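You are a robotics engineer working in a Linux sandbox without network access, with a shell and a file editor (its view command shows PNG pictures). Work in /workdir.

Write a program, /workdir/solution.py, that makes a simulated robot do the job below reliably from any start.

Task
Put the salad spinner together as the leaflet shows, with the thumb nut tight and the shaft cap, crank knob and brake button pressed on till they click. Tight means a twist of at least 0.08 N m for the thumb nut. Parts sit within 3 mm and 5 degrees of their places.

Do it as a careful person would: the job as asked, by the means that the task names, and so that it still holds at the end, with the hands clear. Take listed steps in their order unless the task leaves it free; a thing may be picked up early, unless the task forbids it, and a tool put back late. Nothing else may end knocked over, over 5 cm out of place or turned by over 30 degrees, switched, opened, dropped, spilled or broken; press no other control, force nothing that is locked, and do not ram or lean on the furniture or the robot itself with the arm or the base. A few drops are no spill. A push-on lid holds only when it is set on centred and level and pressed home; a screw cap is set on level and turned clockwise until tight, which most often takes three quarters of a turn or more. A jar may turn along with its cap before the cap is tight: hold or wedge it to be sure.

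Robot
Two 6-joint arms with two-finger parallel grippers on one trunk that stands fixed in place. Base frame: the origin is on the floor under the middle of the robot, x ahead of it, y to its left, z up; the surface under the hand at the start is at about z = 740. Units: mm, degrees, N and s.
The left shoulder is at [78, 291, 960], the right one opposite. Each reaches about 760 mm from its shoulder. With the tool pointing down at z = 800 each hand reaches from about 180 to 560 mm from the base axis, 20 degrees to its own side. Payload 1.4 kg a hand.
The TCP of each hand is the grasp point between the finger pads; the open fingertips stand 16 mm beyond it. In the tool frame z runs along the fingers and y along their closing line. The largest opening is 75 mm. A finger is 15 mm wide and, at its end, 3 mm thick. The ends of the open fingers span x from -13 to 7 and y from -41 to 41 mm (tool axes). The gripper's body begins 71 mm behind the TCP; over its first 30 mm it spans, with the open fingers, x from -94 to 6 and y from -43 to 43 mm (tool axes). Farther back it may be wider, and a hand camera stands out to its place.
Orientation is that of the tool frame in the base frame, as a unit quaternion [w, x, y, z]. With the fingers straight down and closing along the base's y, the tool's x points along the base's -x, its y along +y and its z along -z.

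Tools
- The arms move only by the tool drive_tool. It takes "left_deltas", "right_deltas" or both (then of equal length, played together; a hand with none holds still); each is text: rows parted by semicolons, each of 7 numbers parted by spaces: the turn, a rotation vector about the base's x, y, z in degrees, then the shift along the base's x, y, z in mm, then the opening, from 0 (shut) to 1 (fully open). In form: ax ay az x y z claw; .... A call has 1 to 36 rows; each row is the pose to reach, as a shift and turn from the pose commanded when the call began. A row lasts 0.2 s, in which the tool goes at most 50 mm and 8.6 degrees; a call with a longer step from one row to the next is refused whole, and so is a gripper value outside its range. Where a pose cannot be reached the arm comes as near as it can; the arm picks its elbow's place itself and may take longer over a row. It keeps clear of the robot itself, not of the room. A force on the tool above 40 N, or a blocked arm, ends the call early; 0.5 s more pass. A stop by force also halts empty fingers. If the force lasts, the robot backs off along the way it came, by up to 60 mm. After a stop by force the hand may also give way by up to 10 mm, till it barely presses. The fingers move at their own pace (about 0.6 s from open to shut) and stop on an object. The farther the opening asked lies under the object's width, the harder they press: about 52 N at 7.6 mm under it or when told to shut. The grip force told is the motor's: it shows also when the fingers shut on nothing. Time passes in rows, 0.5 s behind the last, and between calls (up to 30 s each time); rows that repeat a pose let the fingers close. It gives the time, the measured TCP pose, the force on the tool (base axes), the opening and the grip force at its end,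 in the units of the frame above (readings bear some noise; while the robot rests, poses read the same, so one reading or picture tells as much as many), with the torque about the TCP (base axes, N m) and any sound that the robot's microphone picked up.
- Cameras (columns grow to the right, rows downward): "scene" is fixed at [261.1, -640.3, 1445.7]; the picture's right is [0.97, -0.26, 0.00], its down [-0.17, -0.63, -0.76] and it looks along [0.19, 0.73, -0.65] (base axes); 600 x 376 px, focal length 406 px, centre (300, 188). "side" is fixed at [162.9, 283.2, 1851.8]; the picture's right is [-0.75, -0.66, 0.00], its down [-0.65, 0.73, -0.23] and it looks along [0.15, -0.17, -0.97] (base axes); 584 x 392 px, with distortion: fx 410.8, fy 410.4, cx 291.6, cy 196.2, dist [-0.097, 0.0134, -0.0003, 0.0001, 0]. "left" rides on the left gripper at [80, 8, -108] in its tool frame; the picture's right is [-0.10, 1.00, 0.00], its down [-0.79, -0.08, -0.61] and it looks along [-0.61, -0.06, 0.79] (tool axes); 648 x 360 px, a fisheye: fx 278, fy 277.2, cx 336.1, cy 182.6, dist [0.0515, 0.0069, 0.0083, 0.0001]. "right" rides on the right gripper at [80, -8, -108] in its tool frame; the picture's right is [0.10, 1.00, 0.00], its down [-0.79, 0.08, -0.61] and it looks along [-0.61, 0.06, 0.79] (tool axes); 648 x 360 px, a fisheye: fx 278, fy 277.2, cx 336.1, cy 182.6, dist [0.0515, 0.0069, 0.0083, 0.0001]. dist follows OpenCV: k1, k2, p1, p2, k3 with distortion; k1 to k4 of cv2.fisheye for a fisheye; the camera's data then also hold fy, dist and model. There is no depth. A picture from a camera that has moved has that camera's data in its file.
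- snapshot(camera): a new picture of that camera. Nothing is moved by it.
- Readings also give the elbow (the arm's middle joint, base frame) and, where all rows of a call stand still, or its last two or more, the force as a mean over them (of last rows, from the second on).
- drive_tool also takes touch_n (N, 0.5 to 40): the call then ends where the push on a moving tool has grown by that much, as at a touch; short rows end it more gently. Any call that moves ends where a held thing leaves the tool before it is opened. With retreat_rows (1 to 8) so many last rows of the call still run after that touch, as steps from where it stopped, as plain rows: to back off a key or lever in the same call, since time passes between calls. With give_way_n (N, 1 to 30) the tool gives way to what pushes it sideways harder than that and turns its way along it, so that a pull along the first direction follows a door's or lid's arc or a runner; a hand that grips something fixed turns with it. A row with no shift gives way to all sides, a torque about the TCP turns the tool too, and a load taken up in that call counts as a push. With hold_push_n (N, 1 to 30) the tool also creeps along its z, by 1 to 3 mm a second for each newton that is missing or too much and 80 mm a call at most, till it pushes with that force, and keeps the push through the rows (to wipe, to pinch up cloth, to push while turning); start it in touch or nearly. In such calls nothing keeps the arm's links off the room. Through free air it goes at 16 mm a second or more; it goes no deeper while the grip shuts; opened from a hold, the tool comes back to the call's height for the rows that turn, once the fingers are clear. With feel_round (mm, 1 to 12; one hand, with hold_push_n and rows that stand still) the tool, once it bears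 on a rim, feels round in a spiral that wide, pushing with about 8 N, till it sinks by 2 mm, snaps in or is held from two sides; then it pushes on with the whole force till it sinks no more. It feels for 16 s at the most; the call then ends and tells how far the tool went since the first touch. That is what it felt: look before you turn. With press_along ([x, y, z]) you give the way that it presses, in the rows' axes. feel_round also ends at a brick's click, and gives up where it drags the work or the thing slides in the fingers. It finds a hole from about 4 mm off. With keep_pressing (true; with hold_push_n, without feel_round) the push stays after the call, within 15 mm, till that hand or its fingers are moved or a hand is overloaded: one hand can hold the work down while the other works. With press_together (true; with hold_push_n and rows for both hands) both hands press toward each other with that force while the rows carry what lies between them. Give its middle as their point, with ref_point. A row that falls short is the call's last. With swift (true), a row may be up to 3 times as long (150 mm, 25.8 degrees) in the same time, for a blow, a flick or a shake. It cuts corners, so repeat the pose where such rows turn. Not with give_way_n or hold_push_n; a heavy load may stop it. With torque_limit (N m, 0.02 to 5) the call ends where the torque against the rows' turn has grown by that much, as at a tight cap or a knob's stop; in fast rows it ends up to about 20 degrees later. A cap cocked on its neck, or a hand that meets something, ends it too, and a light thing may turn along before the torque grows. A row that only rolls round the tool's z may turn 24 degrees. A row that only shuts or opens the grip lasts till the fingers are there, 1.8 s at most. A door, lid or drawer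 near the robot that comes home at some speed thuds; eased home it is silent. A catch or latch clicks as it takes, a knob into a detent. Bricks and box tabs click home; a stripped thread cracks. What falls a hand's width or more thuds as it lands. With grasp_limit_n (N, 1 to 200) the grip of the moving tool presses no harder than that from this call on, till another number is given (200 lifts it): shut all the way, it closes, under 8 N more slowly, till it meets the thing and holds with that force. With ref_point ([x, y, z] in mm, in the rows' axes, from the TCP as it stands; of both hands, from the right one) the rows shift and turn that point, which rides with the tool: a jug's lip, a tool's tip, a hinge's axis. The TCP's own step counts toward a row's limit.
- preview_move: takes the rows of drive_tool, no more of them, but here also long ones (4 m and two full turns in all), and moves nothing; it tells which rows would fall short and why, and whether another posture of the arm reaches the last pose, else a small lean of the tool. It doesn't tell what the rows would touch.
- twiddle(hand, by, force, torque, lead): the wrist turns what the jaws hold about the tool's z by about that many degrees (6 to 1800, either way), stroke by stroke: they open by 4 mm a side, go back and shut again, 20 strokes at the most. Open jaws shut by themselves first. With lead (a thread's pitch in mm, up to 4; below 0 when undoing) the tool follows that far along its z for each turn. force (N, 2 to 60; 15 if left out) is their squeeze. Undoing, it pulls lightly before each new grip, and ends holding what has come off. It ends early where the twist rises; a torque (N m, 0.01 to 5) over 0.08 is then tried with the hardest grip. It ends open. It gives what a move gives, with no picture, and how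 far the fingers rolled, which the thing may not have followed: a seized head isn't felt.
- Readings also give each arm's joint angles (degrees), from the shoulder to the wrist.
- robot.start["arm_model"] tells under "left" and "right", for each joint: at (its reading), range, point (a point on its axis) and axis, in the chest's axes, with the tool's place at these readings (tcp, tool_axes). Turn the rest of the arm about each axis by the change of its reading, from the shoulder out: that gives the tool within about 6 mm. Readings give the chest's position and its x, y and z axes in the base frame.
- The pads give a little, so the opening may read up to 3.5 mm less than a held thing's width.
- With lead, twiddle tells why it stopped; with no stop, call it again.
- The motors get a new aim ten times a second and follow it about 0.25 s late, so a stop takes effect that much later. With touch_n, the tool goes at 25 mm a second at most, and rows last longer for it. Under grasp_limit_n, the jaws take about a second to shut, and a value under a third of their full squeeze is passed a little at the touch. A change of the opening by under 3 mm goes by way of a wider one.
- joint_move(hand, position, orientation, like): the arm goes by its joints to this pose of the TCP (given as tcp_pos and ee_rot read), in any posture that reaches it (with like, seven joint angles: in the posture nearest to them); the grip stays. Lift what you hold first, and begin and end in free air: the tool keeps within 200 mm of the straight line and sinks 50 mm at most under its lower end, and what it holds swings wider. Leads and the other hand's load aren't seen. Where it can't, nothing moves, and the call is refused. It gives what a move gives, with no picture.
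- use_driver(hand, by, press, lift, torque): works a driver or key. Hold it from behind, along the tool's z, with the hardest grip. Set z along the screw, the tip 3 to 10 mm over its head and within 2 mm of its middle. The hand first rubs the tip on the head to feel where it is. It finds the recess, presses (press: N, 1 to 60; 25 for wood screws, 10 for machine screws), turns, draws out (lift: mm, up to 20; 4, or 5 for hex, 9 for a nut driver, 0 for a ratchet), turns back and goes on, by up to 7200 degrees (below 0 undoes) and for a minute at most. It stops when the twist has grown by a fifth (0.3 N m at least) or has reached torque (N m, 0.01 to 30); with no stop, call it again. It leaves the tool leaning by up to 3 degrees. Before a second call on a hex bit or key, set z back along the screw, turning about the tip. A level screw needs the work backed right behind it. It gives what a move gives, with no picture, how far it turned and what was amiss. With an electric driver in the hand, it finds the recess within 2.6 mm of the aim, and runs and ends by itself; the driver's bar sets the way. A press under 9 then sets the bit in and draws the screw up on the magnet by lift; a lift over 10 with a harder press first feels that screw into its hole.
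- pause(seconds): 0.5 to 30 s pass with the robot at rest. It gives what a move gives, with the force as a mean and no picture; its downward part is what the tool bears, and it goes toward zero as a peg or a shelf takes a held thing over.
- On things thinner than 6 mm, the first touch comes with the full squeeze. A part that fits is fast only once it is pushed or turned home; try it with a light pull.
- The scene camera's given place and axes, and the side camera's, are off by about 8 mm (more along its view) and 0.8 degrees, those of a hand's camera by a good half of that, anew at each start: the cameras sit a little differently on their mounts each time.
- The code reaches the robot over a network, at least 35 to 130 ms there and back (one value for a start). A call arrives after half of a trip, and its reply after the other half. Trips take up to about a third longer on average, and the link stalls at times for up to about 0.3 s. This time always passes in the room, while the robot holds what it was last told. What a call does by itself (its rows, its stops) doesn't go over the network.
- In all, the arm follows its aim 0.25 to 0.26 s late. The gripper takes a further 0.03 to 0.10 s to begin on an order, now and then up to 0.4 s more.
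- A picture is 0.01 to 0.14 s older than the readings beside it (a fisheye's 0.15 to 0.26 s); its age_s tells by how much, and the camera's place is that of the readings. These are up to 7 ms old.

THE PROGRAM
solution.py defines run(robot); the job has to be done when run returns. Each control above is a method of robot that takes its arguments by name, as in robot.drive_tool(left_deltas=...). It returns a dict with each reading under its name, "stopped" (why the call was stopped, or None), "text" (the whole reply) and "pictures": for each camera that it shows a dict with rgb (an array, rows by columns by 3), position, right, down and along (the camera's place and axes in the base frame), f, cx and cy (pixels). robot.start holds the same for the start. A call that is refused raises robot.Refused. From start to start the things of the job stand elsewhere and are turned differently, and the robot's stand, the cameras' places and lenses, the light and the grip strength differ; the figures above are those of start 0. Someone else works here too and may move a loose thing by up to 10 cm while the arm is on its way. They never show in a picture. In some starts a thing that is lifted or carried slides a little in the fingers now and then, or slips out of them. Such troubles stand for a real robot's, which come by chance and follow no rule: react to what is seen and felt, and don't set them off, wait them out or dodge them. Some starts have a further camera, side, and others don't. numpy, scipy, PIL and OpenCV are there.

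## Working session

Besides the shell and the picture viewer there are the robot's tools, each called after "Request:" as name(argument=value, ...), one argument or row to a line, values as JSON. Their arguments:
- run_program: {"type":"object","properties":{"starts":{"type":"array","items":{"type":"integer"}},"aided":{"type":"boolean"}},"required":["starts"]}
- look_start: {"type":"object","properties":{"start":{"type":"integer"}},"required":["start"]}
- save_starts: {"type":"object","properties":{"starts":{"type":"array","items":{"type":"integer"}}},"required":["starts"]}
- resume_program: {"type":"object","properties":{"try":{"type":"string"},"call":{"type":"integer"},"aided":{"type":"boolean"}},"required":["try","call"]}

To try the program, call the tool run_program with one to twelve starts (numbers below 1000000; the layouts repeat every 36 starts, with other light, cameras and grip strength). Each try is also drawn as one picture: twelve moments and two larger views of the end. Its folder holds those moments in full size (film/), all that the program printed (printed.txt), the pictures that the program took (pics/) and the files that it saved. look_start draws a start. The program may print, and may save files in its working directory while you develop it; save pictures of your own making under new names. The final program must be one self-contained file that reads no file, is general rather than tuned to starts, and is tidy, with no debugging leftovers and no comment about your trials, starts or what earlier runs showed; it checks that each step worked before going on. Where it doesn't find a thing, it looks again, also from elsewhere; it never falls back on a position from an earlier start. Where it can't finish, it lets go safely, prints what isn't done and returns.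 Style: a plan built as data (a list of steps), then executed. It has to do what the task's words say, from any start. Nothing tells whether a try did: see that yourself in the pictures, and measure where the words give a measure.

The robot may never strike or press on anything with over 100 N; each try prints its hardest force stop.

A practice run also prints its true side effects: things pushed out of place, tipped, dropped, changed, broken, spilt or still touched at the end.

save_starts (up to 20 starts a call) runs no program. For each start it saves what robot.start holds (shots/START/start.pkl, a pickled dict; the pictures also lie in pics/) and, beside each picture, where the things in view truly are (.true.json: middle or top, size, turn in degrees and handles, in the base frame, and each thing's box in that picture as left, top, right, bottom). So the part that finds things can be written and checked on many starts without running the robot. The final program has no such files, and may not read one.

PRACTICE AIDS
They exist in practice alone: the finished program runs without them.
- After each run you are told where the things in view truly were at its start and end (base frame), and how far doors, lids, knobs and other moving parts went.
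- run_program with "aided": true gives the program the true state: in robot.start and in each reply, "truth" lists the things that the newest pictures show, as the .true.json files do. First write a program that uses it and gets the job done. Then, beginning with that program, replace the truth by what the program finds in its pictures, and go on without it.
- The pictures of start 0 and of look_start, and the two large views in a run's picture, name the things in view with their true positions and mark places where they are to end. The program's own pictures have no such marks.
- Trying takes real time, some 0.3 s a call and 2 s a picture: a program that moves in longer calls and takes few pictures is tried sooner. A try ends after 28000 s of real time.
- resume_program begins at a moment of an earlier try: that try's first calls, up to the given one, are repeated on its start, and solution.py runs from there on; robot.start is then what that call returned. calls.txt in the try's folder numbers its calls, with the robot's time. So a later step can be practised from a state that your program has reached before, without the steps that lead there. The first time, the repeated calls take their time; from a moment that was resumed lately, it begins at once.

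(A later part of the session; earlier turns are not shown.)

```bash
cd /workdir; wc -l src/*.py; cat src/p7_task.py
```

```text
    78 src/base0.py
    11 src/cal0.py
   146 src/dev.py
    31 src/e1.py
    20 src/e10.py
    21 src/e11.py
    25 src/e12.py
    22 src/e13.py
    40 src/e14.py
    34 src/e2.py
    30 src/e3.py
    79 src/e4.py
    19 src/e5.py
    21 src/e6.py
    14 src/e7.py
    16 src/e8.py
    24 src/e9.py
   185 src/p1_geom.py
   202 src/p2_shapes.py
   311 src/p3_vision.py
   356 src/p4_world.py
   187 src/p5_arms.py
   314 src/p6_plan.py
   645 src/p7_task.py
    33 src/vis0.py
  2864 total
# ---------------------------------------------------------------- the job

@dataclass(frozen=True)
class Step:
    """A part goes to a seat on its host. It first touches entry mm above that and waits at hover mm."""
    part: str
    host: str
    seat: tuple
    entry: float
    hover: float
    finish: str

    @property
    def distance(self):
        """From how far to look at it."""
        return 260 if self.part in LARGE else 200


PLAN = [
    Step('basket', 'bowl', (0, 0, 8.4), 12, 45, 'set'),
    Step('disc', 'bowl', (0, 0, 77), 7, 28, 'set'),
    Step('lid', 'bowl', (0, 0, 87), 8, 42, 'set'),
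    Step('gear', 'disc', (0, 0, 21.5), 20.5, 28, 'key'),
    Step('cap', 'disc', (0, 0, 34), 8, 16, 'click'),
    Step('wheel', 'lid', (*STUD, 12), 31, 39, 'mesh'),
    Step('nut', 'lid', (*STUD, 33), 10, 18, 'screw'),
    Step('knob', 'wheel', (*CRANK_PIN, 11), 13, 21, 'click'),
    Step('button', 'lid', (*PEG, 11.2), 8, 16, 'click'),
]
ATTEMPTS = 12
CLICK_FORCES, CLICK_SHARES = (14, 19, 26), (.2, .4, .6, .8, 1, 1, 1, 1, .75, .5, .3, .15, .06)
TURNING = Site((0, 0, 10), 24, 26, room=11, brush=1)
TWISTS = [(6, .2), (9, .25)]  # push and torque limit: to run the nut down, and to tighten it
PARK = (200, 500, 1000, 50, 0)
SURVEYS = [[(250, 380, 980, 10, 0), (350, 420, 980, -40, 10), (470, 260, 960, -10, 25), (380, 120, 985, 30, 8),
            (340, 50, 980, -40, 18)],
           [(330, 480, 990, 30, 10), (400, 330, 1000, 0, 15), (260, 200, 980, -25, 0), (430, 60, 980, -20, 30)]]


def stand(side, x, y, z, yaw, pitch):
    way = 1 if side == 'left' else -1
    return pose((x, y * way, z), tool_axes(yaw * way, pitch))


class Moved(Trouble):
    """The seat has left its place."""

    def __init__(self):
        super().__init__('the seat is not where it was')


class Builder:
    """Carries out the plan."""

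    def __init__(self, robot):
        self.world, readings = World(), dict(robot.start)
        self.arms = [Arm(robot, self.world, side, readings) for side in SIDES]
        self.first_pictures, self.surveys, self.taken_from = robot.start['pictures'], cycle(SURVEYS), None
        self.unsure, self.close_ups, self.tried, self.decoys = set(SMALL), {}, [], []
        self.parked, self.clicked, self.missed = set(), set(), set()

    # -------- moving and looking

    def other(self, arm):
        return self.arms[arm is self.arms[0]]

    def free_arms(self):
        return [arm for arm in self.arms if not arm.held]

    def frame(self, name):
        body = self.world.bodies[name]
        return self.arms[SIDES.index(body.carrier)].tool @ body.rest if body.carrier in SIDES else self.world.frame(name)

    def travel(self, arm, goal, opening=FULL_OPENING, alone=True):
        if alone:
            self.park(self.other(arm))
        self.parked.discard(arm)
        load = carry(self.world.bodies[arm.held].rest, SKIN[arm.held]) if arm.held else np.zeros((0, 3))
        opening = 0 if arm.held else opening
        path = Room(arm, self.other(arm)).route(goal, max(arm.width, opening), load)
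        arm.opening, arm.trim = opening, np.zeros(6)
        arm.follow(path)

    def park(self, arm):
        if arm not in self.parked:
            self.travel(arm, stand(arm.side, *PARK), alone=False)
            self.parked.add(arm)

    def picture(self, arm, data=None):
        data = data or arm.call('snapshot', camera=arm.side)['pictures'][arm.side]
        stances = self.world.note({a.side: Stance(a.side, a.chain, a.read, a.width) for a in self.arms})
        return Picture(data, arm.side, stances, arm.mount, self.world.gains[arm.side])

    def survey(self):
        pictures = []
        for arm, place in product(self.free_arms(), next(self.surveys)):
            self.travel(arm, stand(arm.side, *place))
            pictures.append(self.picture(arm))
        return pictures

    def get_bearings(self):
        world, pictures = self.world, [self.picture(arm, self.first_pictures[arm.side]) for arm in self.arms]
        for _ in range(3):
            pictures += self.survey()
            before = world.belief.copy()
            try:
                fit = world.calibrate(pictures)
                break
            except Trouble:
                world.belief, world.bodies, pictures = before, {}, pictures[-10:]
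        else:
            raise Trouble('the large parts were not found')
        self.unsure |= {name for name, least in zip(LARGE, (.72, .72, .55, .55)) if fit.share(name) < least}
        for name in SMALL:
            score, foot = world.search(name, pictures)[0]
            if score > .3:
                fit = world.choose(name, pictures, world.rests(name, foot)[:1], reach=6)[0]
                world.put(name, world.frame(name) @ nudge(fit.belief[name]), [3, 3, .3, .3, .3, 0])

    def glance(self, point, distance, earlier=(), elevation=55, along=0 * Z):
        """A picture of a point from the arm that gets the best view of it."""
        eyes = [self.world.sight(picture).eye for picture in earlier]
        views = [(*Room(arm).view(point, distance, elevation, eyes, along), arm) for arm in self.free_arms()]
        cost, goal, arm = min(views, key=lambda view: view[0] + 3 * (view[2] in self.parked))
        if not np.isfinite(cost):
            raise Trouble('there is no room for a look')
        self.travel(arm, goal)
        return self.picture(arm)

    def watch(self, arm, point, distance, ahead):
        """Brings the other arm where it sees a point from the side; returns the arms that see it."""
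        watcher = self.other(arm)
        cost, goal = Room(watcher, arm, ahead=ahead).view(point, distance, 30, [carry(arm.tool, EYE)])
        if np.isfinite(cost):
            try:
                self.travel(watcher, goal, alone=False)
                return [arm, watcher]
            except Trouble:
                self.park(watcher)
        return [arm]

    def update(self, pictures, without=(), doubted=None):
        """Fits what is known to new pictures. Things that have left their places are sought nearby."""
        world = self.world
        names = [name for name in world.bodies if name not in without and not {name, world.root(name)} & self.unsure]
        fingers = [(arm.side, way) for arm in self.arms for way in FINGERS if not arm.held]
        guesses = [(doubted, np.r_[shift, 0, 0, 0]) for shift in ring(3, 4)] if doubted else []
        if 'lid' in names and world.root('lid') == 'bowl' and world.belief.spread('lid')[5] > 1.8:
            guesses += [('lid', np.r_[np.zeros(5), yaw]) for yaw in (-14, -7, 7, 14)]
        guesses += [guess for name in TOOTHED if name in names and world.belief.spread(name)[5] > 4
                    for guess in phases(name)]
        fit = world.fit(pictures, names + fingers, guesses=guesses)
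        if fit.evidence(*names) > 60 and fit.share(*names) < .6:
            wide = world.refit(pictures, names + fingers)
            fit = wide if wide.share(*names) > fit.share(*names) + .1 else fit
        gone = [name for name in names if name in COLOUR
                and fit.refutes(world.group(name), name in LARGE, .13 if name in self.missed else .22)]
        self.missed.update(gone)
        if gone:
            fit = world.fit(pictures, [name for name in names if world.root(name) not in gone] + fingers)
        world.accept(fit)
        for name in gone:
            self.unsure.add(name)
            self.seek(self.top() if name == 'bowl' else name, pictures)
        return fit

    def need_bowl(self):
        if 'bowl' in self.unsure:
            raise Moved

    def top(self):
        """The uppermost large part of what has been built."""
        return next(name for name in LARGE if self.world.root(name) == 'bowl')

    def seek(self, name, pictures, anywhere=False):
        """Looks for a thing round its last place, and takes note if it has moved. Tells whether it was seen."""
        world = self.world
        known = name in world.bodies
        found = world.search(name, pictures, None if anywhere or not known else world.middle(name))
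        score, foot = next(((score, foot) for score, foot in found
                            if all(norm(foot - decoy) > 20 for decoy in self.decoys)), (0, None))
        if score < {'bowl': .2}.get(name, .3 if name in LARGE else .45):
            return False
        root, way = (world.root(name), norm((foot - world.middle(name))[:2])) if known else (name, np.inf)
        if way > 4 + SHAPES[name].radius / (1.8 if name == 'basket' else 2.5):
            world.put(root, pose(foot, world.frame(root)[:3, :3] if root == 'bowl' else np.eye(3)), [8, 8, .3, .2, .2, 0])
            self.unsure.add(root)
        if way > 20 + SHAPES[name].radius / 2.5:
            self.close_ups[root] = []
        return True

    def locate(self, name):
        """Looks at a loose part, or at what has been built, from several sides until its pose is certain."""
        world, self.close_ups[name] = self.world, []
        seen = self.top() if name == 'bowl' else name
        self.unsure.add(name)
        distance, misses, recent = 240 if name in LARGE else 175, 0, []
        try:
            for _ in range(9):
                if name not in world.bodies or misses > 1:
                    pictures, misses = self.survey(), 0
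                    self.update(pictures)
                    if not self.seek(seen, pictures, anywhere=True):
                        break
                picture = self.glance(world.middle(seen), 290 if misses else distance, self.close_ups[name] or recent)
                self.update([picture])
                recent = recent[-2:] + [picture]
                if not (self.seek(seen, recent) or self.seek(seen, [picture])):
                    misses += 1
                    continue
                pictures = self.close_ups[name] = self.close_ups[name][-2:] + [picture]
                if len(pictures) > 1 and self.identify(name, seen, pictures):
                    self.unsure.discard(name)
                    return self.make_sure(name, pictures)
        finally:
            self.decoys = []
        raise Trouble(f'the {name} was not found')

    def make_sure(self, name, pictures):
        """Looks from further sides until the wheel's pin, or which end of a part has the hole, is plain to see."""
        world = self.world
        while world.root(name) not in self.unsure and not self.tell_ends(name, pictures) and len(pictures) < 5:
            axis = world.frame(name)[:3, 2]
            elevation = 75 if abs(axis[2]) > .5 else 40
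            pictures = self.close_ups[name] = pictures + [self.glance(world.middle(name), 165, pictures, elevation, axis)]
            world.belief.loosen(name, 5 * np.eye(6)[5] * (name == 'wheel'))
            self.update(pictures[-1:])

    def identify(self, name, seen, pictures):
        """Works out how a thing lies; tells whether the pictures leave no doubt."""
        world, before = self.world, self.world.bodies[name]
        foot = world.search(seen, pictures, world.middle(seen), 40)[0][1]
        places = [foot, *(foot + ring(22, 4) if seen == 'basket' else ())]
        if name in LARGE:
            places.append(np.r_[before.rest[:2, 3], foot[2]])
        if name == 'bowl':
            options = [(pose(place, before.rest[:3, :3]), [10, 10, .3, .2, .2, 0], 0) for place in places]
            if seen == 'lid':
                world.bodies[name] = Body(None, options[0][0])
                world.turn_to('lid', world.find_handle(pictures, world.frame('lid')))
                world.belief.loosen('lid', 8 * np.eye(6)[5])
        else:
            options = [option for place in places for option in world.rests(name, place)]
            if name == 'lid':
                options = [(world.find_handle(pictures, rest), *others) for rest, *others in options]
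        fit, lead = world.choose(name, pictures, options, reach=24 if name in LARGE else 10, along={seen} - {name})
        if fit.share(seen) < (.35 if name in LARGE else .45) or (lead < .08 and len(pictures) < 3):
            world.bodies[name] = before
            self.decoys += [foot] if name in SMALL and fit.share(seen) < .3 else []
            return False
        world.accept(fit)
        return True

    def tell_ends(self, name, pictures, habit=0):
        """Settles what the outline leaves open: the wheel's turn, or which end is the top. Tells whether it is plain."""
        world = self.world
        if name == 'wheel':
            return world.find_pin(pictures, habit) >= 3.5
        if name == 'gear' and world.frame(name)[:3, 2] @ [-.3, 0, 1] < 0:
            world.turn_over(name)
        return name not in HOLE or world.find_hole(name, pictures) >= .8

    # -------- taking and setting down

    def goals(self, step):
        """The poses in which a part may end, and what speaks against each."""
        yaws = np.arange(0, 360, 15) + 7
        goals = self.world.frame(step.host) @ pose(step.seat, about(Z, yaws))
        spots = {'lid': ((STUD, 1), (PEG, .3)), 'wheel': ((CRANK_PIN, .3),)}.get(step.part, ())
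        costs = np.zeros(len(goals))
        for spot, weight in spots:
            stretch = np.min([norm((carry(goals, [[*spot, 0]])[:, 0] - arm.chain.base)[:, :2]) for arm in self.arms], 0)
            costs += weight * (np.maximum(stretch - 470, 0) / 32) ** 2
        return goals, costs - costs.min()

    def choose_move(self, step):
        """The next move for a part, and whether it ends on the seat."""
        planner, frame = Planner(self.arms, step.part, self.tried), self.world.frame(step.part)
        goals, costs = self.goals(step)
        direct = planner.direct(frame, goals, costs, step.hover)
        if direct and direct.cost < 22:
            return direct, True
        detour = planner.by_way_of(frame, goals, costs, step.hover)
        if direct and (not detour or direct.cost < detour.cost + 4):
            return direct, True
        if not detour:
            raise Trouble(f'the {step.part} cannot be gripped')
        return detour, False

    def aim_anew(self, step):
        """The best way to the seat with the part as it is held."""
        last, (goals, costs) = self.tried[-1], self.goals(step)
        grasps = np.array([inverse(self.world.bodies[step.part].rest)] * len(goals))
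        move = Room(last.arm).best(last.site, costs, grasps, goals, (0, step.hover), 0)
        if not move:
            raise Trouble(f'the {step.part} has to be taken another way')
        return move

    def take(self, name, move):
< truncated lines 327-384 >
...me(step.host), self.frame(step.part)[:3, :3]
        seat = pose(carry(host, step.seat), between(axes[:, 2], host[:3, 2]) @ axes)
        if step.finish == 'mesh' and self.world.root(step.part) in SIDES:
            gear, pitch = self.world.frame('gear'), SHAPES['wheel'].period
            line = heading(seat[:3, 3] - gear[:3, 3])
            phase = (line - heading(gear[:3, 0])) / SHAPES['gear'].period
            seat = seat @ pose(axes=about(Z, wrapped(line + 180 - (.5 - phase) * pitch - heading(seat[:3, 0]), pitch)))
        return seat

    def above_seat(self, step):
        return (self.frame(step.part) - self.seat(step))[2, 3]

    def beside_seat(self, step):
        return norm((self.frame(step.part) - self.seat(step))[:2, 3])

    def jostled(self):
        """Allows for what a touch may have done to the things built so far."""
        for name, spread in (('bowl', [1, 1, 0, 0, 0, 0]), ('lid', [.2, .2, .1, .1, .1, 2]),
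                             ('gear', [0, 0, 0, 0, 0, 5]), ('wheel', [0, 0, 0, 0, 0, 2])):
            if name in self.world.bodies and self.world.root(name) == 'bowl':
                self.world.belief.loosen(name, spread)

    def see_in_hand(self, step, pictures):
        """Finds the held part and its host in pictures."""
        world, name = self.world, step.part
        self.update(pictures, [name])
        self.need_bowl()
        if step.host == 'wheel':
            world.find_pin(pictures, 2.5)
        world.belief.loosen(name, [.4, .4, .4, .7, .7, min(SHAPES[name].period, 2)])
        fit = world.fit(pictures, [name])
        if fit.share(name) < .47:
            body, changes = world.bodies[name], [(0, 0 * Z), *product((-12, 12, -25, 25), [0 * Z])]
            changes += product([0], (-5 * X, 5 * X, -5 * Z, 5 * Z))
            options = [(shifted(spun(body.rest, np.array(self.tried[-1].site.tip), about(Y, swing)), slide),
                        [3, 3, 3, *[5 if swing else 3] * 2, SHAPES[name].twist], .08 * bool(swing))
                       for swing, slide in changes]
            options.append((body.rest, world.belief.spread(name), -.08))
            fit = world.choose(name, pictures, options, body.carrier)[0]
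        if fit.share(name) < .3:
            raise Trouble(f'the {name} does not sit in the hand as it should')
        world.accept(fit)

    def approach(self, step, move):
        """Brings the held part over its seat, higher than all that is built; returns the arms that see it."""
        world, arm = self.world, move.arm
        seated = move.goal @ inverse(world.bodies[step.part].rest)
        top = max(carry(world.frame(name), SKIN[name])[:, 2].max() for name in world.group('bowl'))
        path = Room(arm).climb(shifted(seated, Z * step.hover), seated[2, 3] + top + 20 - move.goal[2, 3])
        self.travel(arm, arm.tool_at(path[-1]))
        point = np.r_[move.goal[:2, 3], max(move.goal[2, 3] + step.hover, BOARD_TOP + 100)]
        return self.watch(arm, point, step.distance, [path[0]])

    def line_up(self, step, move, eyes):
        """Brings the held part right over its seat; returns the tool's pose there."""
        arm, tolerance = move.arm, 1. if step.finish == 'set' else .55
        for again in range(5):
            self.see_in_hand(step, [self.picture(eye) for eye in eyes])
            if norm((self.seat(step) - move.goal)[:2, 3]) > 16:
                raise Moved
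            target = shifted(self.seat(step), Z * step.hover) @ inverse(self.world.bodies[step.part].rest)
            miss = self.beside_seat(step)
            skew = norm(turn_of(target[:3, :3] @ arm.tool[:3, :3].T))
            if again and miss < tolerance and skew < 1.5:
                break
            way = shifted(target, np.outer((0, -step.hover), Z))
            if Room(arm).clearances(way, arm.joints_for(way), arm.held_width + RELEASE_ROOM).min() < 0:
                raise Trouble(f'the {step.part} has turned in the hand')
            arm.settle(target, tolerance)
            if again and miss < 2 and skew < 3:
                break
        return target

    def sink(self, arm, step, hover):
        """Lowers the part until it bears, turning it to and fro where it stands on a key or on teeth."""
        free, arm.clicked = step.hover - step.entry - 2, False
        arm.glide(shifted(hover, -Z * free), -free)
        self.jostled()
        arm.press(3, rows=8 + round(step.entry / 3))
        for sweep in {'key': (35, -70, 70, -70), 'mesh': (6, -12, 12, -12)}.get(step.finish, ()):
            if self.above_seat(step) > 3 and self.beside_seat(step) < 5:
                arm.press(3, path=arm.swing(self.frame(step.part)[:3, 3], sweep))
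        highest = step.entry - 2 if step.finish in ('click', 'screw') else 3
        down = -5 < self.above_seat(step) < highest and self.beside_seat(step) < 5
        arm.relax()
        down = down and (step.finish != 'click' or self.click(arm, step))
        if not down:
            arm.rise(step.hover - self.above_seat(step))
        return down

    def click(self, arm, step):
        """Presses ever harder until the part has clicked."""
        for force in CLICK_FORCES:
            arm.bear_down(force, CLICK_SHARES)
            if arm.clicked or self.beside_seat(step) > 5:
                break
        return arm.clicked

    def mount(self, step, move):
        arm, eyes = move.arm, self.approach(step, move)
        if not any(self.sink(arm, step, self.line_up(step, move, eyes)) for _ in range(3)):
            raise Trouble(f'the {step.part} does not go on')
        for _ in range(3):
            arm.set_fingers(arm.held_width + RELEASE_ROOM)
            if step.finish != 'click' or arm.clicked:
                break
            arm.set_fingers(0)
            self.click(arm, step)
        if arm.clicked:
            self.clicked.add(step.part)
        self.let_go(arm, 45, step.host)
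        self.check(step, [self.picture(eye) for eye in eyes], 1)

    def check(self, step, pictures, doubt):
        """Finds a part at its seat in pictures. If it sits as it should, it counts with its host from then on."""
        world, name, twist = self.world, step.part, SHAPES[step.part].twist
        self.update(pictures, [name])
        self.need_bowl()
        seat, before = inverse(world.frame(step.host)) @ self.seat(step), world.bodies[name]
        options = [(seat @ pose(Z * lift), [*[1.6 * doubt] * 5, twist], 0) for lift in (0, THREAD_CAUGHT, step.entry)]
        fit = world.choose(name, pictures, options, step.host, reach=4 * doubt)[0]
        off = inverse(seat) @ world.bodies[name].rest @ nudge(fit.belief[name])
        highest = THREAD_CAUGHT + 1.8 if step.finish == 'screw' else 2.2
        if (fit.share(name) > .3 and norm(off[:2, 3]) < 2.5 and off[2, 3] < highest and tilt_of(off[:3, 2]) < 4
                and (step.finish != 'click' or name in self.clicked)):
            world.accept(fit)
            world.put(name, seat @ pose(off[:3, 3] * Z * (step.finish == 'screw'), about(Z, heading(off[:3, 0]))),
                      [.5, .5, .5 if step.finish == 'screw' else .12, .2, .2, twist / 5], step.host)
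            self.unsure.discard(name)
        elif doubt == 1:
            world.bodies[name] = before
        else:
            world.put(name, world.frame(step.host) @ seat @ off, [1, 1, 1, 2, 2, twist / 2])
            if fit.share(name) > .45:
                self.unsure.discard(name)

    def look_at_seat(self, step):
        """Has a closer look where a part was last known to be at its seat."""
        world, name, seat = self.world, step.part, self.seat(step)
        if self.carrier(name) == step.host or norm((world.frame(name) - seat)[:2, 3]) < 20 + SHAPES[name].radius / 2:
            world.bodies[name] = Body(step.host, inverse(world.frame(step.host)) @ seat)
            pictures = self.close_ups[name] = [self.glance(seat[:3, 3], step.distance)]
            pictures.append(self.glance(seat[:3, 3], step.distance, pictures))
            if name == 'lid':
                world.turn_to(name, world.find_handle(pictures, world.frame(name)))
            self.check(step, pictures, 6 if name in LARGE else 3)

    def stroke(self, arm, sweep, push, torque):
        """Takes the nut, turns it along a sweep and lets go. Returns the turn, and whether the nut held against it."""
        world = self.world
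        nut, lid = world.frame('nut')[:3, 3], world.frame('lid')
        arm.circle(shifted(sweep, nut), 0)
        arm.set_fingers(0, grasp_limit_n=TURNING.force)
        if abs(arm.width - TURNING.width) > 4:
            arm.set_fingers(TURNING.width + TURNING.room)
            self.unsure.add('nut')
            raise Trouble('the fingers missed the nut')
        start = arm.tool
        stopped = arm.press(push, path=arm.swing(nut, -STROKE_STEP * (len(sweep) - 1)), torque_limit=torque)['stopped']
        change = arm.tool @ inverse(start)
        turned = (45 - heading(change[:3, 0])) % 360 - 45
        arm.set_fingers(TURNING.width + TURNING.room)
        world.bodies['lid'].rest = world.bodies['lid'].rest @ pose(axes=about(Z, wrapped(
            heading(carry(change, nut) - lid[:3, 3]) - heading(nut - lid[:3, 3]))))
        self.jostled()
        world.belief.loosen('wheel', 5 * np.eye(6)[5])
        return turned, bool(stopped) and 'blocked' not in stopped

    def tighten(self, step):
        """Screws the nut down stroke by stroke, until it has reached its seat and twice held against the twist."""
        world, name = self.world, step.part
        seat, nut = self.seat(step), world.frame(name)[:3, 3]
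        _, sweep, arm = min(((*Room(arm, without=[name]).strokes(seat, TURNING), arm) for arm in self.arms),
                            key=lambda option: option[0])
        if sweep is None:
            raise Trouble('there is no room to turn the nut')
        door = arm.chain.margin(arm.joints_for(shifted(sweep, nut + 30 * Z))).argmax()
        self.travel(arm, shifted(sweep[door], nut + 24 * Z), TURNING.width + TURNING.room)
        self.update([self.picture(arm)])
        self.need_bowl()
        nut = world.frame(name)[:3, 3]
        arm.settle(shifted(sweep[door], nut + 24 * Z), 1)
        arm.glide(shifted(sweep[door], nut), -24)
        holds, total = 0, 0
        try:
            while holds < 2:
                lid, nut = world.frame('lid'), world.frame(name)[:3, 3]
                turned, stopped = self.stroke(arm, sweep, *TWISTS[holds])
                total += max(turned, 30)
                drop = min(turned / 360 * THREAD_PITCH, max(self.above_seat(step), 0))
                world.bodies[name].rest = shifted(world.bodies[name].rest, -Z * drop)
                world.belief.loosen(name, [0, 0, .15, 0, 0, 0])
                fit = self.update([self.picture(arm)])
                dragged = wrapped(heading(lid[:3, 0]) - heading(world.frame('lid')[:3, 0]))
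                self.note(turned, stopped, dragged, fit)
                self.need_bowl()
                if total > 10 * 360 or (fit.refutes([name], False) and not stopped):
                    self.unsure.add(name)
                    raise Trouble('the nut does not go down')
                holds = holds + 1 if (stopped or dragged > 4) and self.above_seat(step) < 1.3 else 0
        finally:
            arm.circle(shifted(sweep, nut if 'bowl' in self.unsure else world.frame(name)[:3, 3]), door)
            arm.rise(45)

    def note(self, *values):
        pass

    def recover(self):
        """Frees the hands after a mishap."""
        for arm in self.arms:
            arm.aim = None
            if arm.held and arm.width < arm.held_width - 5:
                name, frame = arm.held, self.frame(arm.held)
                arm.held, arm.opening = None, arm.held_width + RELEASE_ROOM
                below = np.r_[frame[:2, 3], self.world.ground(frame[:3, 3], name)]
                self.world.put(name, pose(below, between(frame[:3, 2], Z) @ frame[:3, :3]), [8, 8, 1, 1, 1, 0])
                self.unsure.add(name)
                arm.rise(30)
            elif arm.held:
                if 'bowl' in self.unsure:
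                    with suppress(Trouble):
                        self.locate('bowl')
                planner, frame = Planner([arm], arm.held, []), self.frame(arm.held)
                grasp, site = inverse(self.world.bodies[arm.held].rest), self.tried[-1].site
                pitch = np.degrees(np.arctan2(-grasp[2, 0], -grasp[2, 2]))
                holds = [(planner.rooms[0], site, np.zeros(1), grasp[None], np.array([pitch]))]
                move = cheapest(planner.set_down(holds, spot) for _, spot in planner.free_spots(frame, 5))
                self.set_down(arm, move.goal if move else shifted(self.taken_from, Z))

    def carrier(self, name):
        return self.world.bodies[name].carrier if name in self.world.bodies else None

    def advance(self, step):
        """Takes a step as far as one grasp allows."""
        name = step.part
        if 'bowl' in self.unsure:
            self.locate('bowl')
        if step.host == 'wheel' and self.carrier(name) is None:
            self.make_sure('wheel', [])
        if name in self.unsure and name in self.world.bodies:
            self.look_at_seat(step)
        if name in self.unsure:
            self.locate(name)
        self.need_bowl()
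        if self.carrier(name) in SIDES:
            self.mount(step, self.aim_anew(step))
        elif self.carrier(name) is None:
            move, last = self.choose_move(step)
            self.take(name, move)
            if last:
                self.mount(step, move)
            else:
                self.set_down(move.arm, move.goal)
                self.tried = []

    def carry_out(self, step):
        self.tried, self.missed, upset = [], set(), False
        for _ in range(ATTEMPTS):
            try:
                if upset:
                    self.recover()
                upset = False
                self.advance(step)
                if self.carrier(step.part) == step.host and step.part not in self.unsure:
                    return self.tighten(step) if step.finish == 'screw' else None
            except Trouble as trouble:
                upset = upset or not isinstance(trouble, Moved)
                print(f'{step.part}: {trouble}')
        raise Trouble(f'the {step.part} could not be brought home')

    def clear_hands(self):
        for action in (self.recover, *(partial(self.park, arm) for arm in self.arms)):
            try:
                action()
            except Trouble as trouble:
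                print(f'While clearing the hands: {trouble}')


def run(robot):
    builder, left = Builder(robot), list(PLAN)
    try:
        builder.get_bearings()
        while left:
            builder.carry_out(left[0])
            left.pop(0)
        print('The salad spinner is put together.')
    except (Trouble, ArithmeticError, LookupError, ValueError) as trouble:
        print(f'Stopped: {trouble}. Not done:', ', '.join(step.part for step in left))
    builder.clear_hands()
```

```bash
cd /workdir; sed -n 326,386p src/p7_task.py; cat src/dev.py
```

```text
            arm.set_fingers(site.width + site.room)
            arm.rise(lift)
            raise Trouble(f'the fingers missed the {name}')
        self.taken_from = world.frame(name)
        rest = inverse(arm.tool) @ self.taken_from
        world.put(name, shifted(rest, -Y * carry(rest, site.point)[1]),
                  [.8, .8, .8, 1.5, 1.5, min(SHAPES[name].period, 5)], arm.side)
        arm.held, arm.held_width = name, arm.width
        self.unsure.discard(name)
        arm.rise(lift + 12)

    def let_go(self, arm, lift, host=None):
        name, frame = arm.held, self.frame(arm.held)
        arm.held = None
        self.world.put(name, inverse(self.world.frame(host)) @ frame if host else frame,
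                       [2, 2, 2, 3, 3, SHAPES[name].twist / 2], host)
        self.unsure.add(name)
        if not arm.opening:
            arm.set_fingers(arm.held_width + RELEASE_ROOM)
        arm.rise(lift)

    def set_down(self, arm, goal):
        target = goal @ inverse(self.world.bodies[arm.held].rest)
        self.travel(arm, shifted(target, 24 * Z))
        arm.glide(target, -24)
        self.let_go(arm, 40)

    # -------- mounting

    def seat(self, step):
        """The pose on the seat that is nearest to the part's own."""
        host, axes = self.world.frame(step.host), self.frame(step.part)[:3, :3]
        seat = pose(carry(host, step.seat), between(axes[:, 2], host[:3, 2]) @ axes)
        if step.finish == 'mesh' and self.world.root(step.part) in SIDES:
            gear, pitch = self.world.frame('gear'), SHAPES['wheel'].period
            line = heading(seat[:3, 3] - gear[:3, 3])
            phase = (line - heading(gear[:3, 0])) / SHAPES['gear'].period
            seat = seat @ pose(axes=about(Z, wrapped(line + 180 - (.5 - phase) * pitch - heading(seat[:3, 0]), pitch)))
        return seat

    def above_seat(self, step):
        return (self.frame(step.part) - self.seat(step))[2, 3]

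    def beside_seat(self, step):
        return norm((self.frame(step.part) - self.seat(step))[:2, 3])

    def jostled(self):
        """Allows for what a touch may have done to the things built so far."""
        for name, spread in (('bowl', [1, 1, 0, 0, 0, 0]), ('lid', [.2, .2, .1, .1, .1, 2]),
                             ('gear', [0, 0, 0, 0, 0, 5]), ('wheel', [0, 0, 0, 0, 0, 2])):
            if name in self.world.bodies and self.world.root(name) == 'bowl':
                self.world.belief.loosen(name, spread)

    def see_in_hand(self, step, pictures):
        """Finds the held part and its host in pictures."""
        world, name = self.world, step.part
        self.update(pictures, [name])
        self.need_bowl()
        if step.host == 'wheel':
            world.find_pin(pictures, 2.5)
        world.belief.loosen(name, [.4, .4, .4, .7, .7, min(SHAPES[name].period, 2)])


# ================================================================ development harness (not part of the final program)
import pickle, time, os, traceback, functools, glob
np.set_printoptions(precision=1, suppress=True, linewidth=220)
FULL={'bowl':'spinner bowl','basket':'spinner basket','disc':'drive disc','lid':'spinner lid','wheel':'crank wheel','gear':'small gear','cap':'shaft cap','nut':'thumb nut','knob':'crank knob','button':'brake button','board':'spinner board'}
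class D:
    log=None; n=0; truth={}; B=None; t0=time.time(); pics=0; calls=[]; sim=0; cpu=0
def L(*a):
    print('[%d %ds]'%(D.n,time.time()-D.t0),*[('%.2f'%x if isinstance(x,(float,np.floating)) else x) for x in a],file=D.log,flush=True)
def tr(n):
    t=D.truth.get(FULL[n]); return '' if t is None else 'T%s y%d t%d'%([int(x) for x in t['centre']],t['yaw'],t['tilt'])
def est(n):
    T=D.B.frame(n); return '%s E%s y%.0f t%.1f %s'%(n,carry(T,Z*SHAPES[n].height/2),heading(T[:3,0]),tilt_of(T[:3,2]),tr(n))
class Proxy:
    def __init__(s,r): s.r=r; s.start=r.start; s.Refused=r.Refused
    def __getattr__(s,name):
        def f(**kw):
            D.n+=1
            if time.time()-D.t0>MAXREAL: raise SystemError('time is up')
            try: r=getattr(s.r,name)(**kw)
            except s.r.Refused as e: L('REFUSED',name,e); raise
            for t in r.get('truth',[]): D.truth[t['name']]=t
            ex=[l for l in r['text'].split('\n') if not l.startswith(('time','left_','right_','chest','left joints','right joints','taken'))]
            if ex: L('  reply',ex)
            D.calls.append((D.n,name,kw,{k:v for k,v in r.items() if k not in('pictures','text')}))
            return r
        return f
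def wrap(cls,name,after=None,before=None):
    f=getattr(cls,name)
    @functools.wraps(f)
    def g(self,*a,**k):
        if before: before(self,*a,**k)
        r=f(self,*a,**k)
        if after: after(self,r,*a,**k)
        return r
    setattr(cls,name,g)
def draw(W,pictures,belief,tag):
    for p in pictures:
        S=W.sight(p,belief); k=2; im=(255*(cv2.resize(p.rgb,None,fx=k,fy=k,interpolation=cv2.INTER_CUBIC).clip(0,255)/255)**.8).astype(np.uint8)
        for n in list(W.bodies)+[(p.side,1),(p.side,-1)]:
            P,uv,nm,c=S.outline(n)
            if not len(P): continue
            off,w=p.edges(uv,nm,c,1.5)
            for (u,v),o,ww in zip(uv,off,w): cv2.circle(im,(int(((u+.5)*k-.5)*16),int(((v+.5)*k-.5)*16)),14,(0,255,255) if ww>.15 and abs(o)<.8 else (255,0,255),-1,cv2.LINE_AA,4)
        cv2.imwrite('o%04d_%s.jpg'%(p.n,p.side),im[...,::-1],[1,88])
def state(B):
    W=B.world
    return dict(mean=W.belief.mean.copy(),cov=W.belief.cov.copy(),at=dict(W.belief.at),bodies={n:(b.carrier,b.rest.copy()) for n,b in W.bodies.items()},count=W.count,gains=W.gains,
      stances={h:(s.read,s.width,s.stray) for h,s in W.stances.items()},unsure=set(B.unsure),clicked=set(B.clicked),parked=[a.side for a in B.parked],truth=dict(D.truth),n=D.n,
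      readings={k:v for k,v in B.arms[0].readings.items() if k!='pictures'},arms=[{k:v for k,v in a.__dict__.items() if k not in('robot','world','chain','readings')} for a in B.arms])
def restore(B,s):
    W=B.world; W.belief.mean,W.belief.cov,W.belief.at=s['mean'],s['cov'],s['at']; W.bodies={n:Body(*b) for n,b in s['bodies'].items()}; W.count=s['count']; W.gains=s['gains']
    B.arms[0].readings.update(s['readings'])
    for a,d in zip(B.arms,s['arms']): a.__dict__.update(d)
    W.stances={h:Stance(h,B.arms[SIDES.index(h)].chain,*v) for h,v in s['stances'].items()}; B.unsure=s['unsure']; B.clicked=s.get('clicked',set()); B.parked={a for a in B.arms if a.side in s['parked']}; D.truth=s['truth']; D.n=s['n']
def first(run):
    k=run.split('start')[-1]
    return pickle.load(open((glob.glob('/workdir/runs/*_start%s/first.pkl'%k)+['/workdir/shots/%s/start.pkl'%k])[0],'rb'))
def checkpoint(B,tag):
    pickle.dump(state(B),open('state_%s.pkl'%tag,'wb')); L('== checkpoint',tag,'call',D.n)
def on_picture(B,p,arm,data=None):
    p.n=D.n; D.pics+=1; raw=data or arm.readings['pictures'][arm.side]
    pickle.dump(dict(pic=raw,side=arm.side,state=state(B)),open('p%04d_%s.pkl'%(D.n,arm.side),'wb'))
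def shares(f): return ' '.join('%s:%.2f/%d'%(n if isinstance(n,str) else 'f',f.share(n),e) for n,e in f.expected.items() if e>6)
def install():
    wrap(Builder,'picture',on_picture)
    wrap(Builder,'update',lambda B,f,P,*a,**k:(L('  update',[p.side[0] for p in P],shares(f)),draw(B.world,P,None,'')))
    wrap(World,'calibrate',lambda W,f,P:(L('calibrated',shares(f)),draw(W,P,None,'')))
    wrap(World,'choose',lambda W,r,n,P,*a,**k:(L('  choose',n,r[0].share(n),'lead',r[1]),len(P)<5 and draw(W,P,r[0].belief,'')))
    wrap(World,'search',lambda W,r,n,P,*a,**k:L('  search',n,len(P),[(round(float(s),2),f.round()) for s,f in r[:2]]) if len(P)>3 or r[0][0]<.6 else None)
    wrap(World,'find_pin',lambda W,r,P,h:L('  pin',len(P),'habit',h,'lead',r,est('wheel')))
    wrap(World,'find_hole',lambda W,r,n,P:L('  hole',n,len(P),r,'axis',np.array2string(W.frame(n)[:3,2],precision=2)))
    wrap(Arm,'bear_down',lambda a,r,f,s:len(s)>4 and pr(a,a.readings,f,ff=1))
    wrap(World,'turn_over',lambda W,r,n:L('  turned over',n))
    wrap(Builder,'get_bearings',lambda B,r:[L('  ',est(n)) for n in B.world.bodies])
    wrap(Builder,'carry_out',None,lambda B,s:checkpoint(B,s.part))
    wrap(Builder,'tighten',None,lambda B,s:(checkpoint(B,'tighten'),setattr(D,'step',s)))
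    wrap(Builder,'clear_hands',None,lambda B:(L('clearing'),L(''.join(traceback.format_exception(D.exc))) if getattr(D,'exc',0) else 0))
    co=Builder.carry_out
    def guarded(B,s):
        try: return co(B,s)
        except Exception as e: D.exc=e; raise
    Builder.carry_out=guarded
    wrap(Builder,'locate',lambda B,r,n:L('located',est(n)))
    def mv(B,r,step):
        m,last=r; T=m.goal@m.grasp; P=B.world.frame(step.part)@m.grasp
        L('move',step.part,m.arm.side,'last' if last else 'relay','cost',m.cost,'site',m.site.point,'pick',m.arm.joints_for(P).round(),'pitch %.0f'%tilt_of(-P[:3,2]),'goal',m.goal[:3,3].round(),m.arm.joints_for(T).round(),'pitch %.0f tilt %.0f yaw %.0f'%(tilt_of(-T[:3,2]),tilt_of(m.goal[:3,2]),heading(m.goal[:3,0])))
    wrap(Builder,'choose_move',mv)
    wrap(Builder,'take',lambda B,r,n,m:L('took',est(n),'w',m.arm.width))
    wrap(Builder,'see_in_hand',lambda B,r,s,P:(L('  in hand',est(s.part),'miss',(B.frame(s.part)-B.seat(s))[:3,3],'|',est(s.host)),draw(B.world,P,None,'')))
    wrap(Builder,'check',lambda B,r,s,P,d:L('checked',B.carrier(s.part),est(s.part)))
    wrap(Builder,'sink',None,lambda B,a,s,h:setattr(D,'step',s))
    wrap(Arm,'settle',lambda a,r,t,tol:L('  settled',(a.tool-t)[:3,3],'trim',np.array2string(a.trim,precision=2)))
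    wrap(Arm,'set_fingers',lambda a,r,o,**k:L('  fingers',o,a.width,'tool',a.tool[:3,3]) if k and a.held is None and not getattr(D,'quiet',0) else None)
    def pr(a,r,force,rows=10,path=None,**k):
        if not getattr(D,'quiet',0): L('  press',force,k,'turn' if path is not None else '','off',(D.B.frame(D.step.part)-D.B.seat(D.step))[:3,3],'F',r[a.side+'_contact_force'],'w',a.width,tr(D.step.part))
    wrap(Arm,'press',pr)
    Builder.note=lambda B,t,s,d,f:checkpoint(B,'stroke%d'%D.n) or L('  stroke',t,s,'dragged',d,'above',B.above_seat(PLAN_NUT),'share',f.share('nut'),est('nut'),est('lid'),'T',[B.arms[0].readings[h+'_torque'][2] for h in SIDES])
    wrap(Builder,'watch',lambda B,r,a,*x:L('  watch',len(r),B.other(a).tool[:3,3],B.other(a).joints.round()))
    wrap(Room,'strokes',lambda R,r,*a:L('  strokes',R.arm.side,r[0],r[1] is not None and ((len(r[1])-1)*6,'pitch %.0f'%tilt_of(-r[1][0,:3,2]))))
    init=Trouble.__init__
    def trouble(s,*a):
        init(s,*a); L('TROUBLE',*a); D.troubles+=1
        if D.troubles>MAXT: raise RuntimeError('too many troubles')
    Trouble.__init__=trouble
final_run=run; PLAN_NUT=PLAN[6]
def run(robot):
    D.log=open('log.txt','w'); D.t0=time.time(); D.n=0; D.calls=[]; D.pics=0; D.troubles=0; D.exc=None; D.truth={t['name']:t for t in robot.start.get('truth',[])}
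    if not getattr(D,'installed',0): install(); D.installed=1
    P=Proxy(robot); init=Builder.__init__; plan=list(PLAN); bearings=Builder.get_bearings
    def start(B,r):
        D.B=B
        if RESUME:
            s=pickle.load(open('/workdir/runs/%s/state_%s.pkl'%RESUME,'rb')); P.start=first(RESUME[0]); init(B,P); restore(B,s)
        else: init(B,r); pickle.dump(r.start,open('first.pkl','wb'))
    Builder.__init__=start
    names=[s.part for s in PLAN]
    if UNTIL: del PLAN[names.index(UNTIL)+1:]
    if RESUME:
        Builder.get_bearings=lambda B:None; del PLAN[:names.index(RESUME[1] if RESUME[1] in names else 'nut')]
    PLAN[:]=[s for s in PLAN if s.part not in SKIP]
    try: (EXPERIMENT or final_run)(P)
    except Exception: traceback.print_exc(); traceback.print_exc(file=D.log)
    finally:
        Builder.__init__=init; PLAN[:]=plan; Builder.get_bearings=bearings
        pickle.dump(D.calls,open('calls.pkl','wb')); L('END pics',D.pics,'cpu',time.process_time()); print('calls',D.n,'pics',D.pics,'real %ds'%(time.time()-D.t0))
MAXREAL=3300; SKIP=(); RESUME=None; UNTIL=None; MAXT=3; EXPERIMENT=None

def odd(robot):
    B=Builder(robot); B.get_bearings()
    def mount(step,move):
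        arm=move.arm
        B.see_in_hand(step,[B.picture(arm)]); L('ODD DONE',est(step.part))
        if step is not steps[-1]: B.recover()
        raise StopIteration
    B.mount=mount
    parts=ONLY or [n for n in ('disc','lid')+SMALL if FULL[n] in D.truth and D.truth[FULL[n]]['tilt']>4 and not (n in('disc','nut') and D.truth[FULL[n]]['tilt']<100)]
    L('odd parts',parts)
    steps=[Step(n,'bowl',(0,0,100) if n in('disc','lid','gear','cap') else (-40,0,115),10,20,'set') for n in parts]
    for s in steps:
        try: B.carry_out(s)
        except Trouble as t: L('GAVE UP',t)
        except StopIteration: pass
ONLY=()
```

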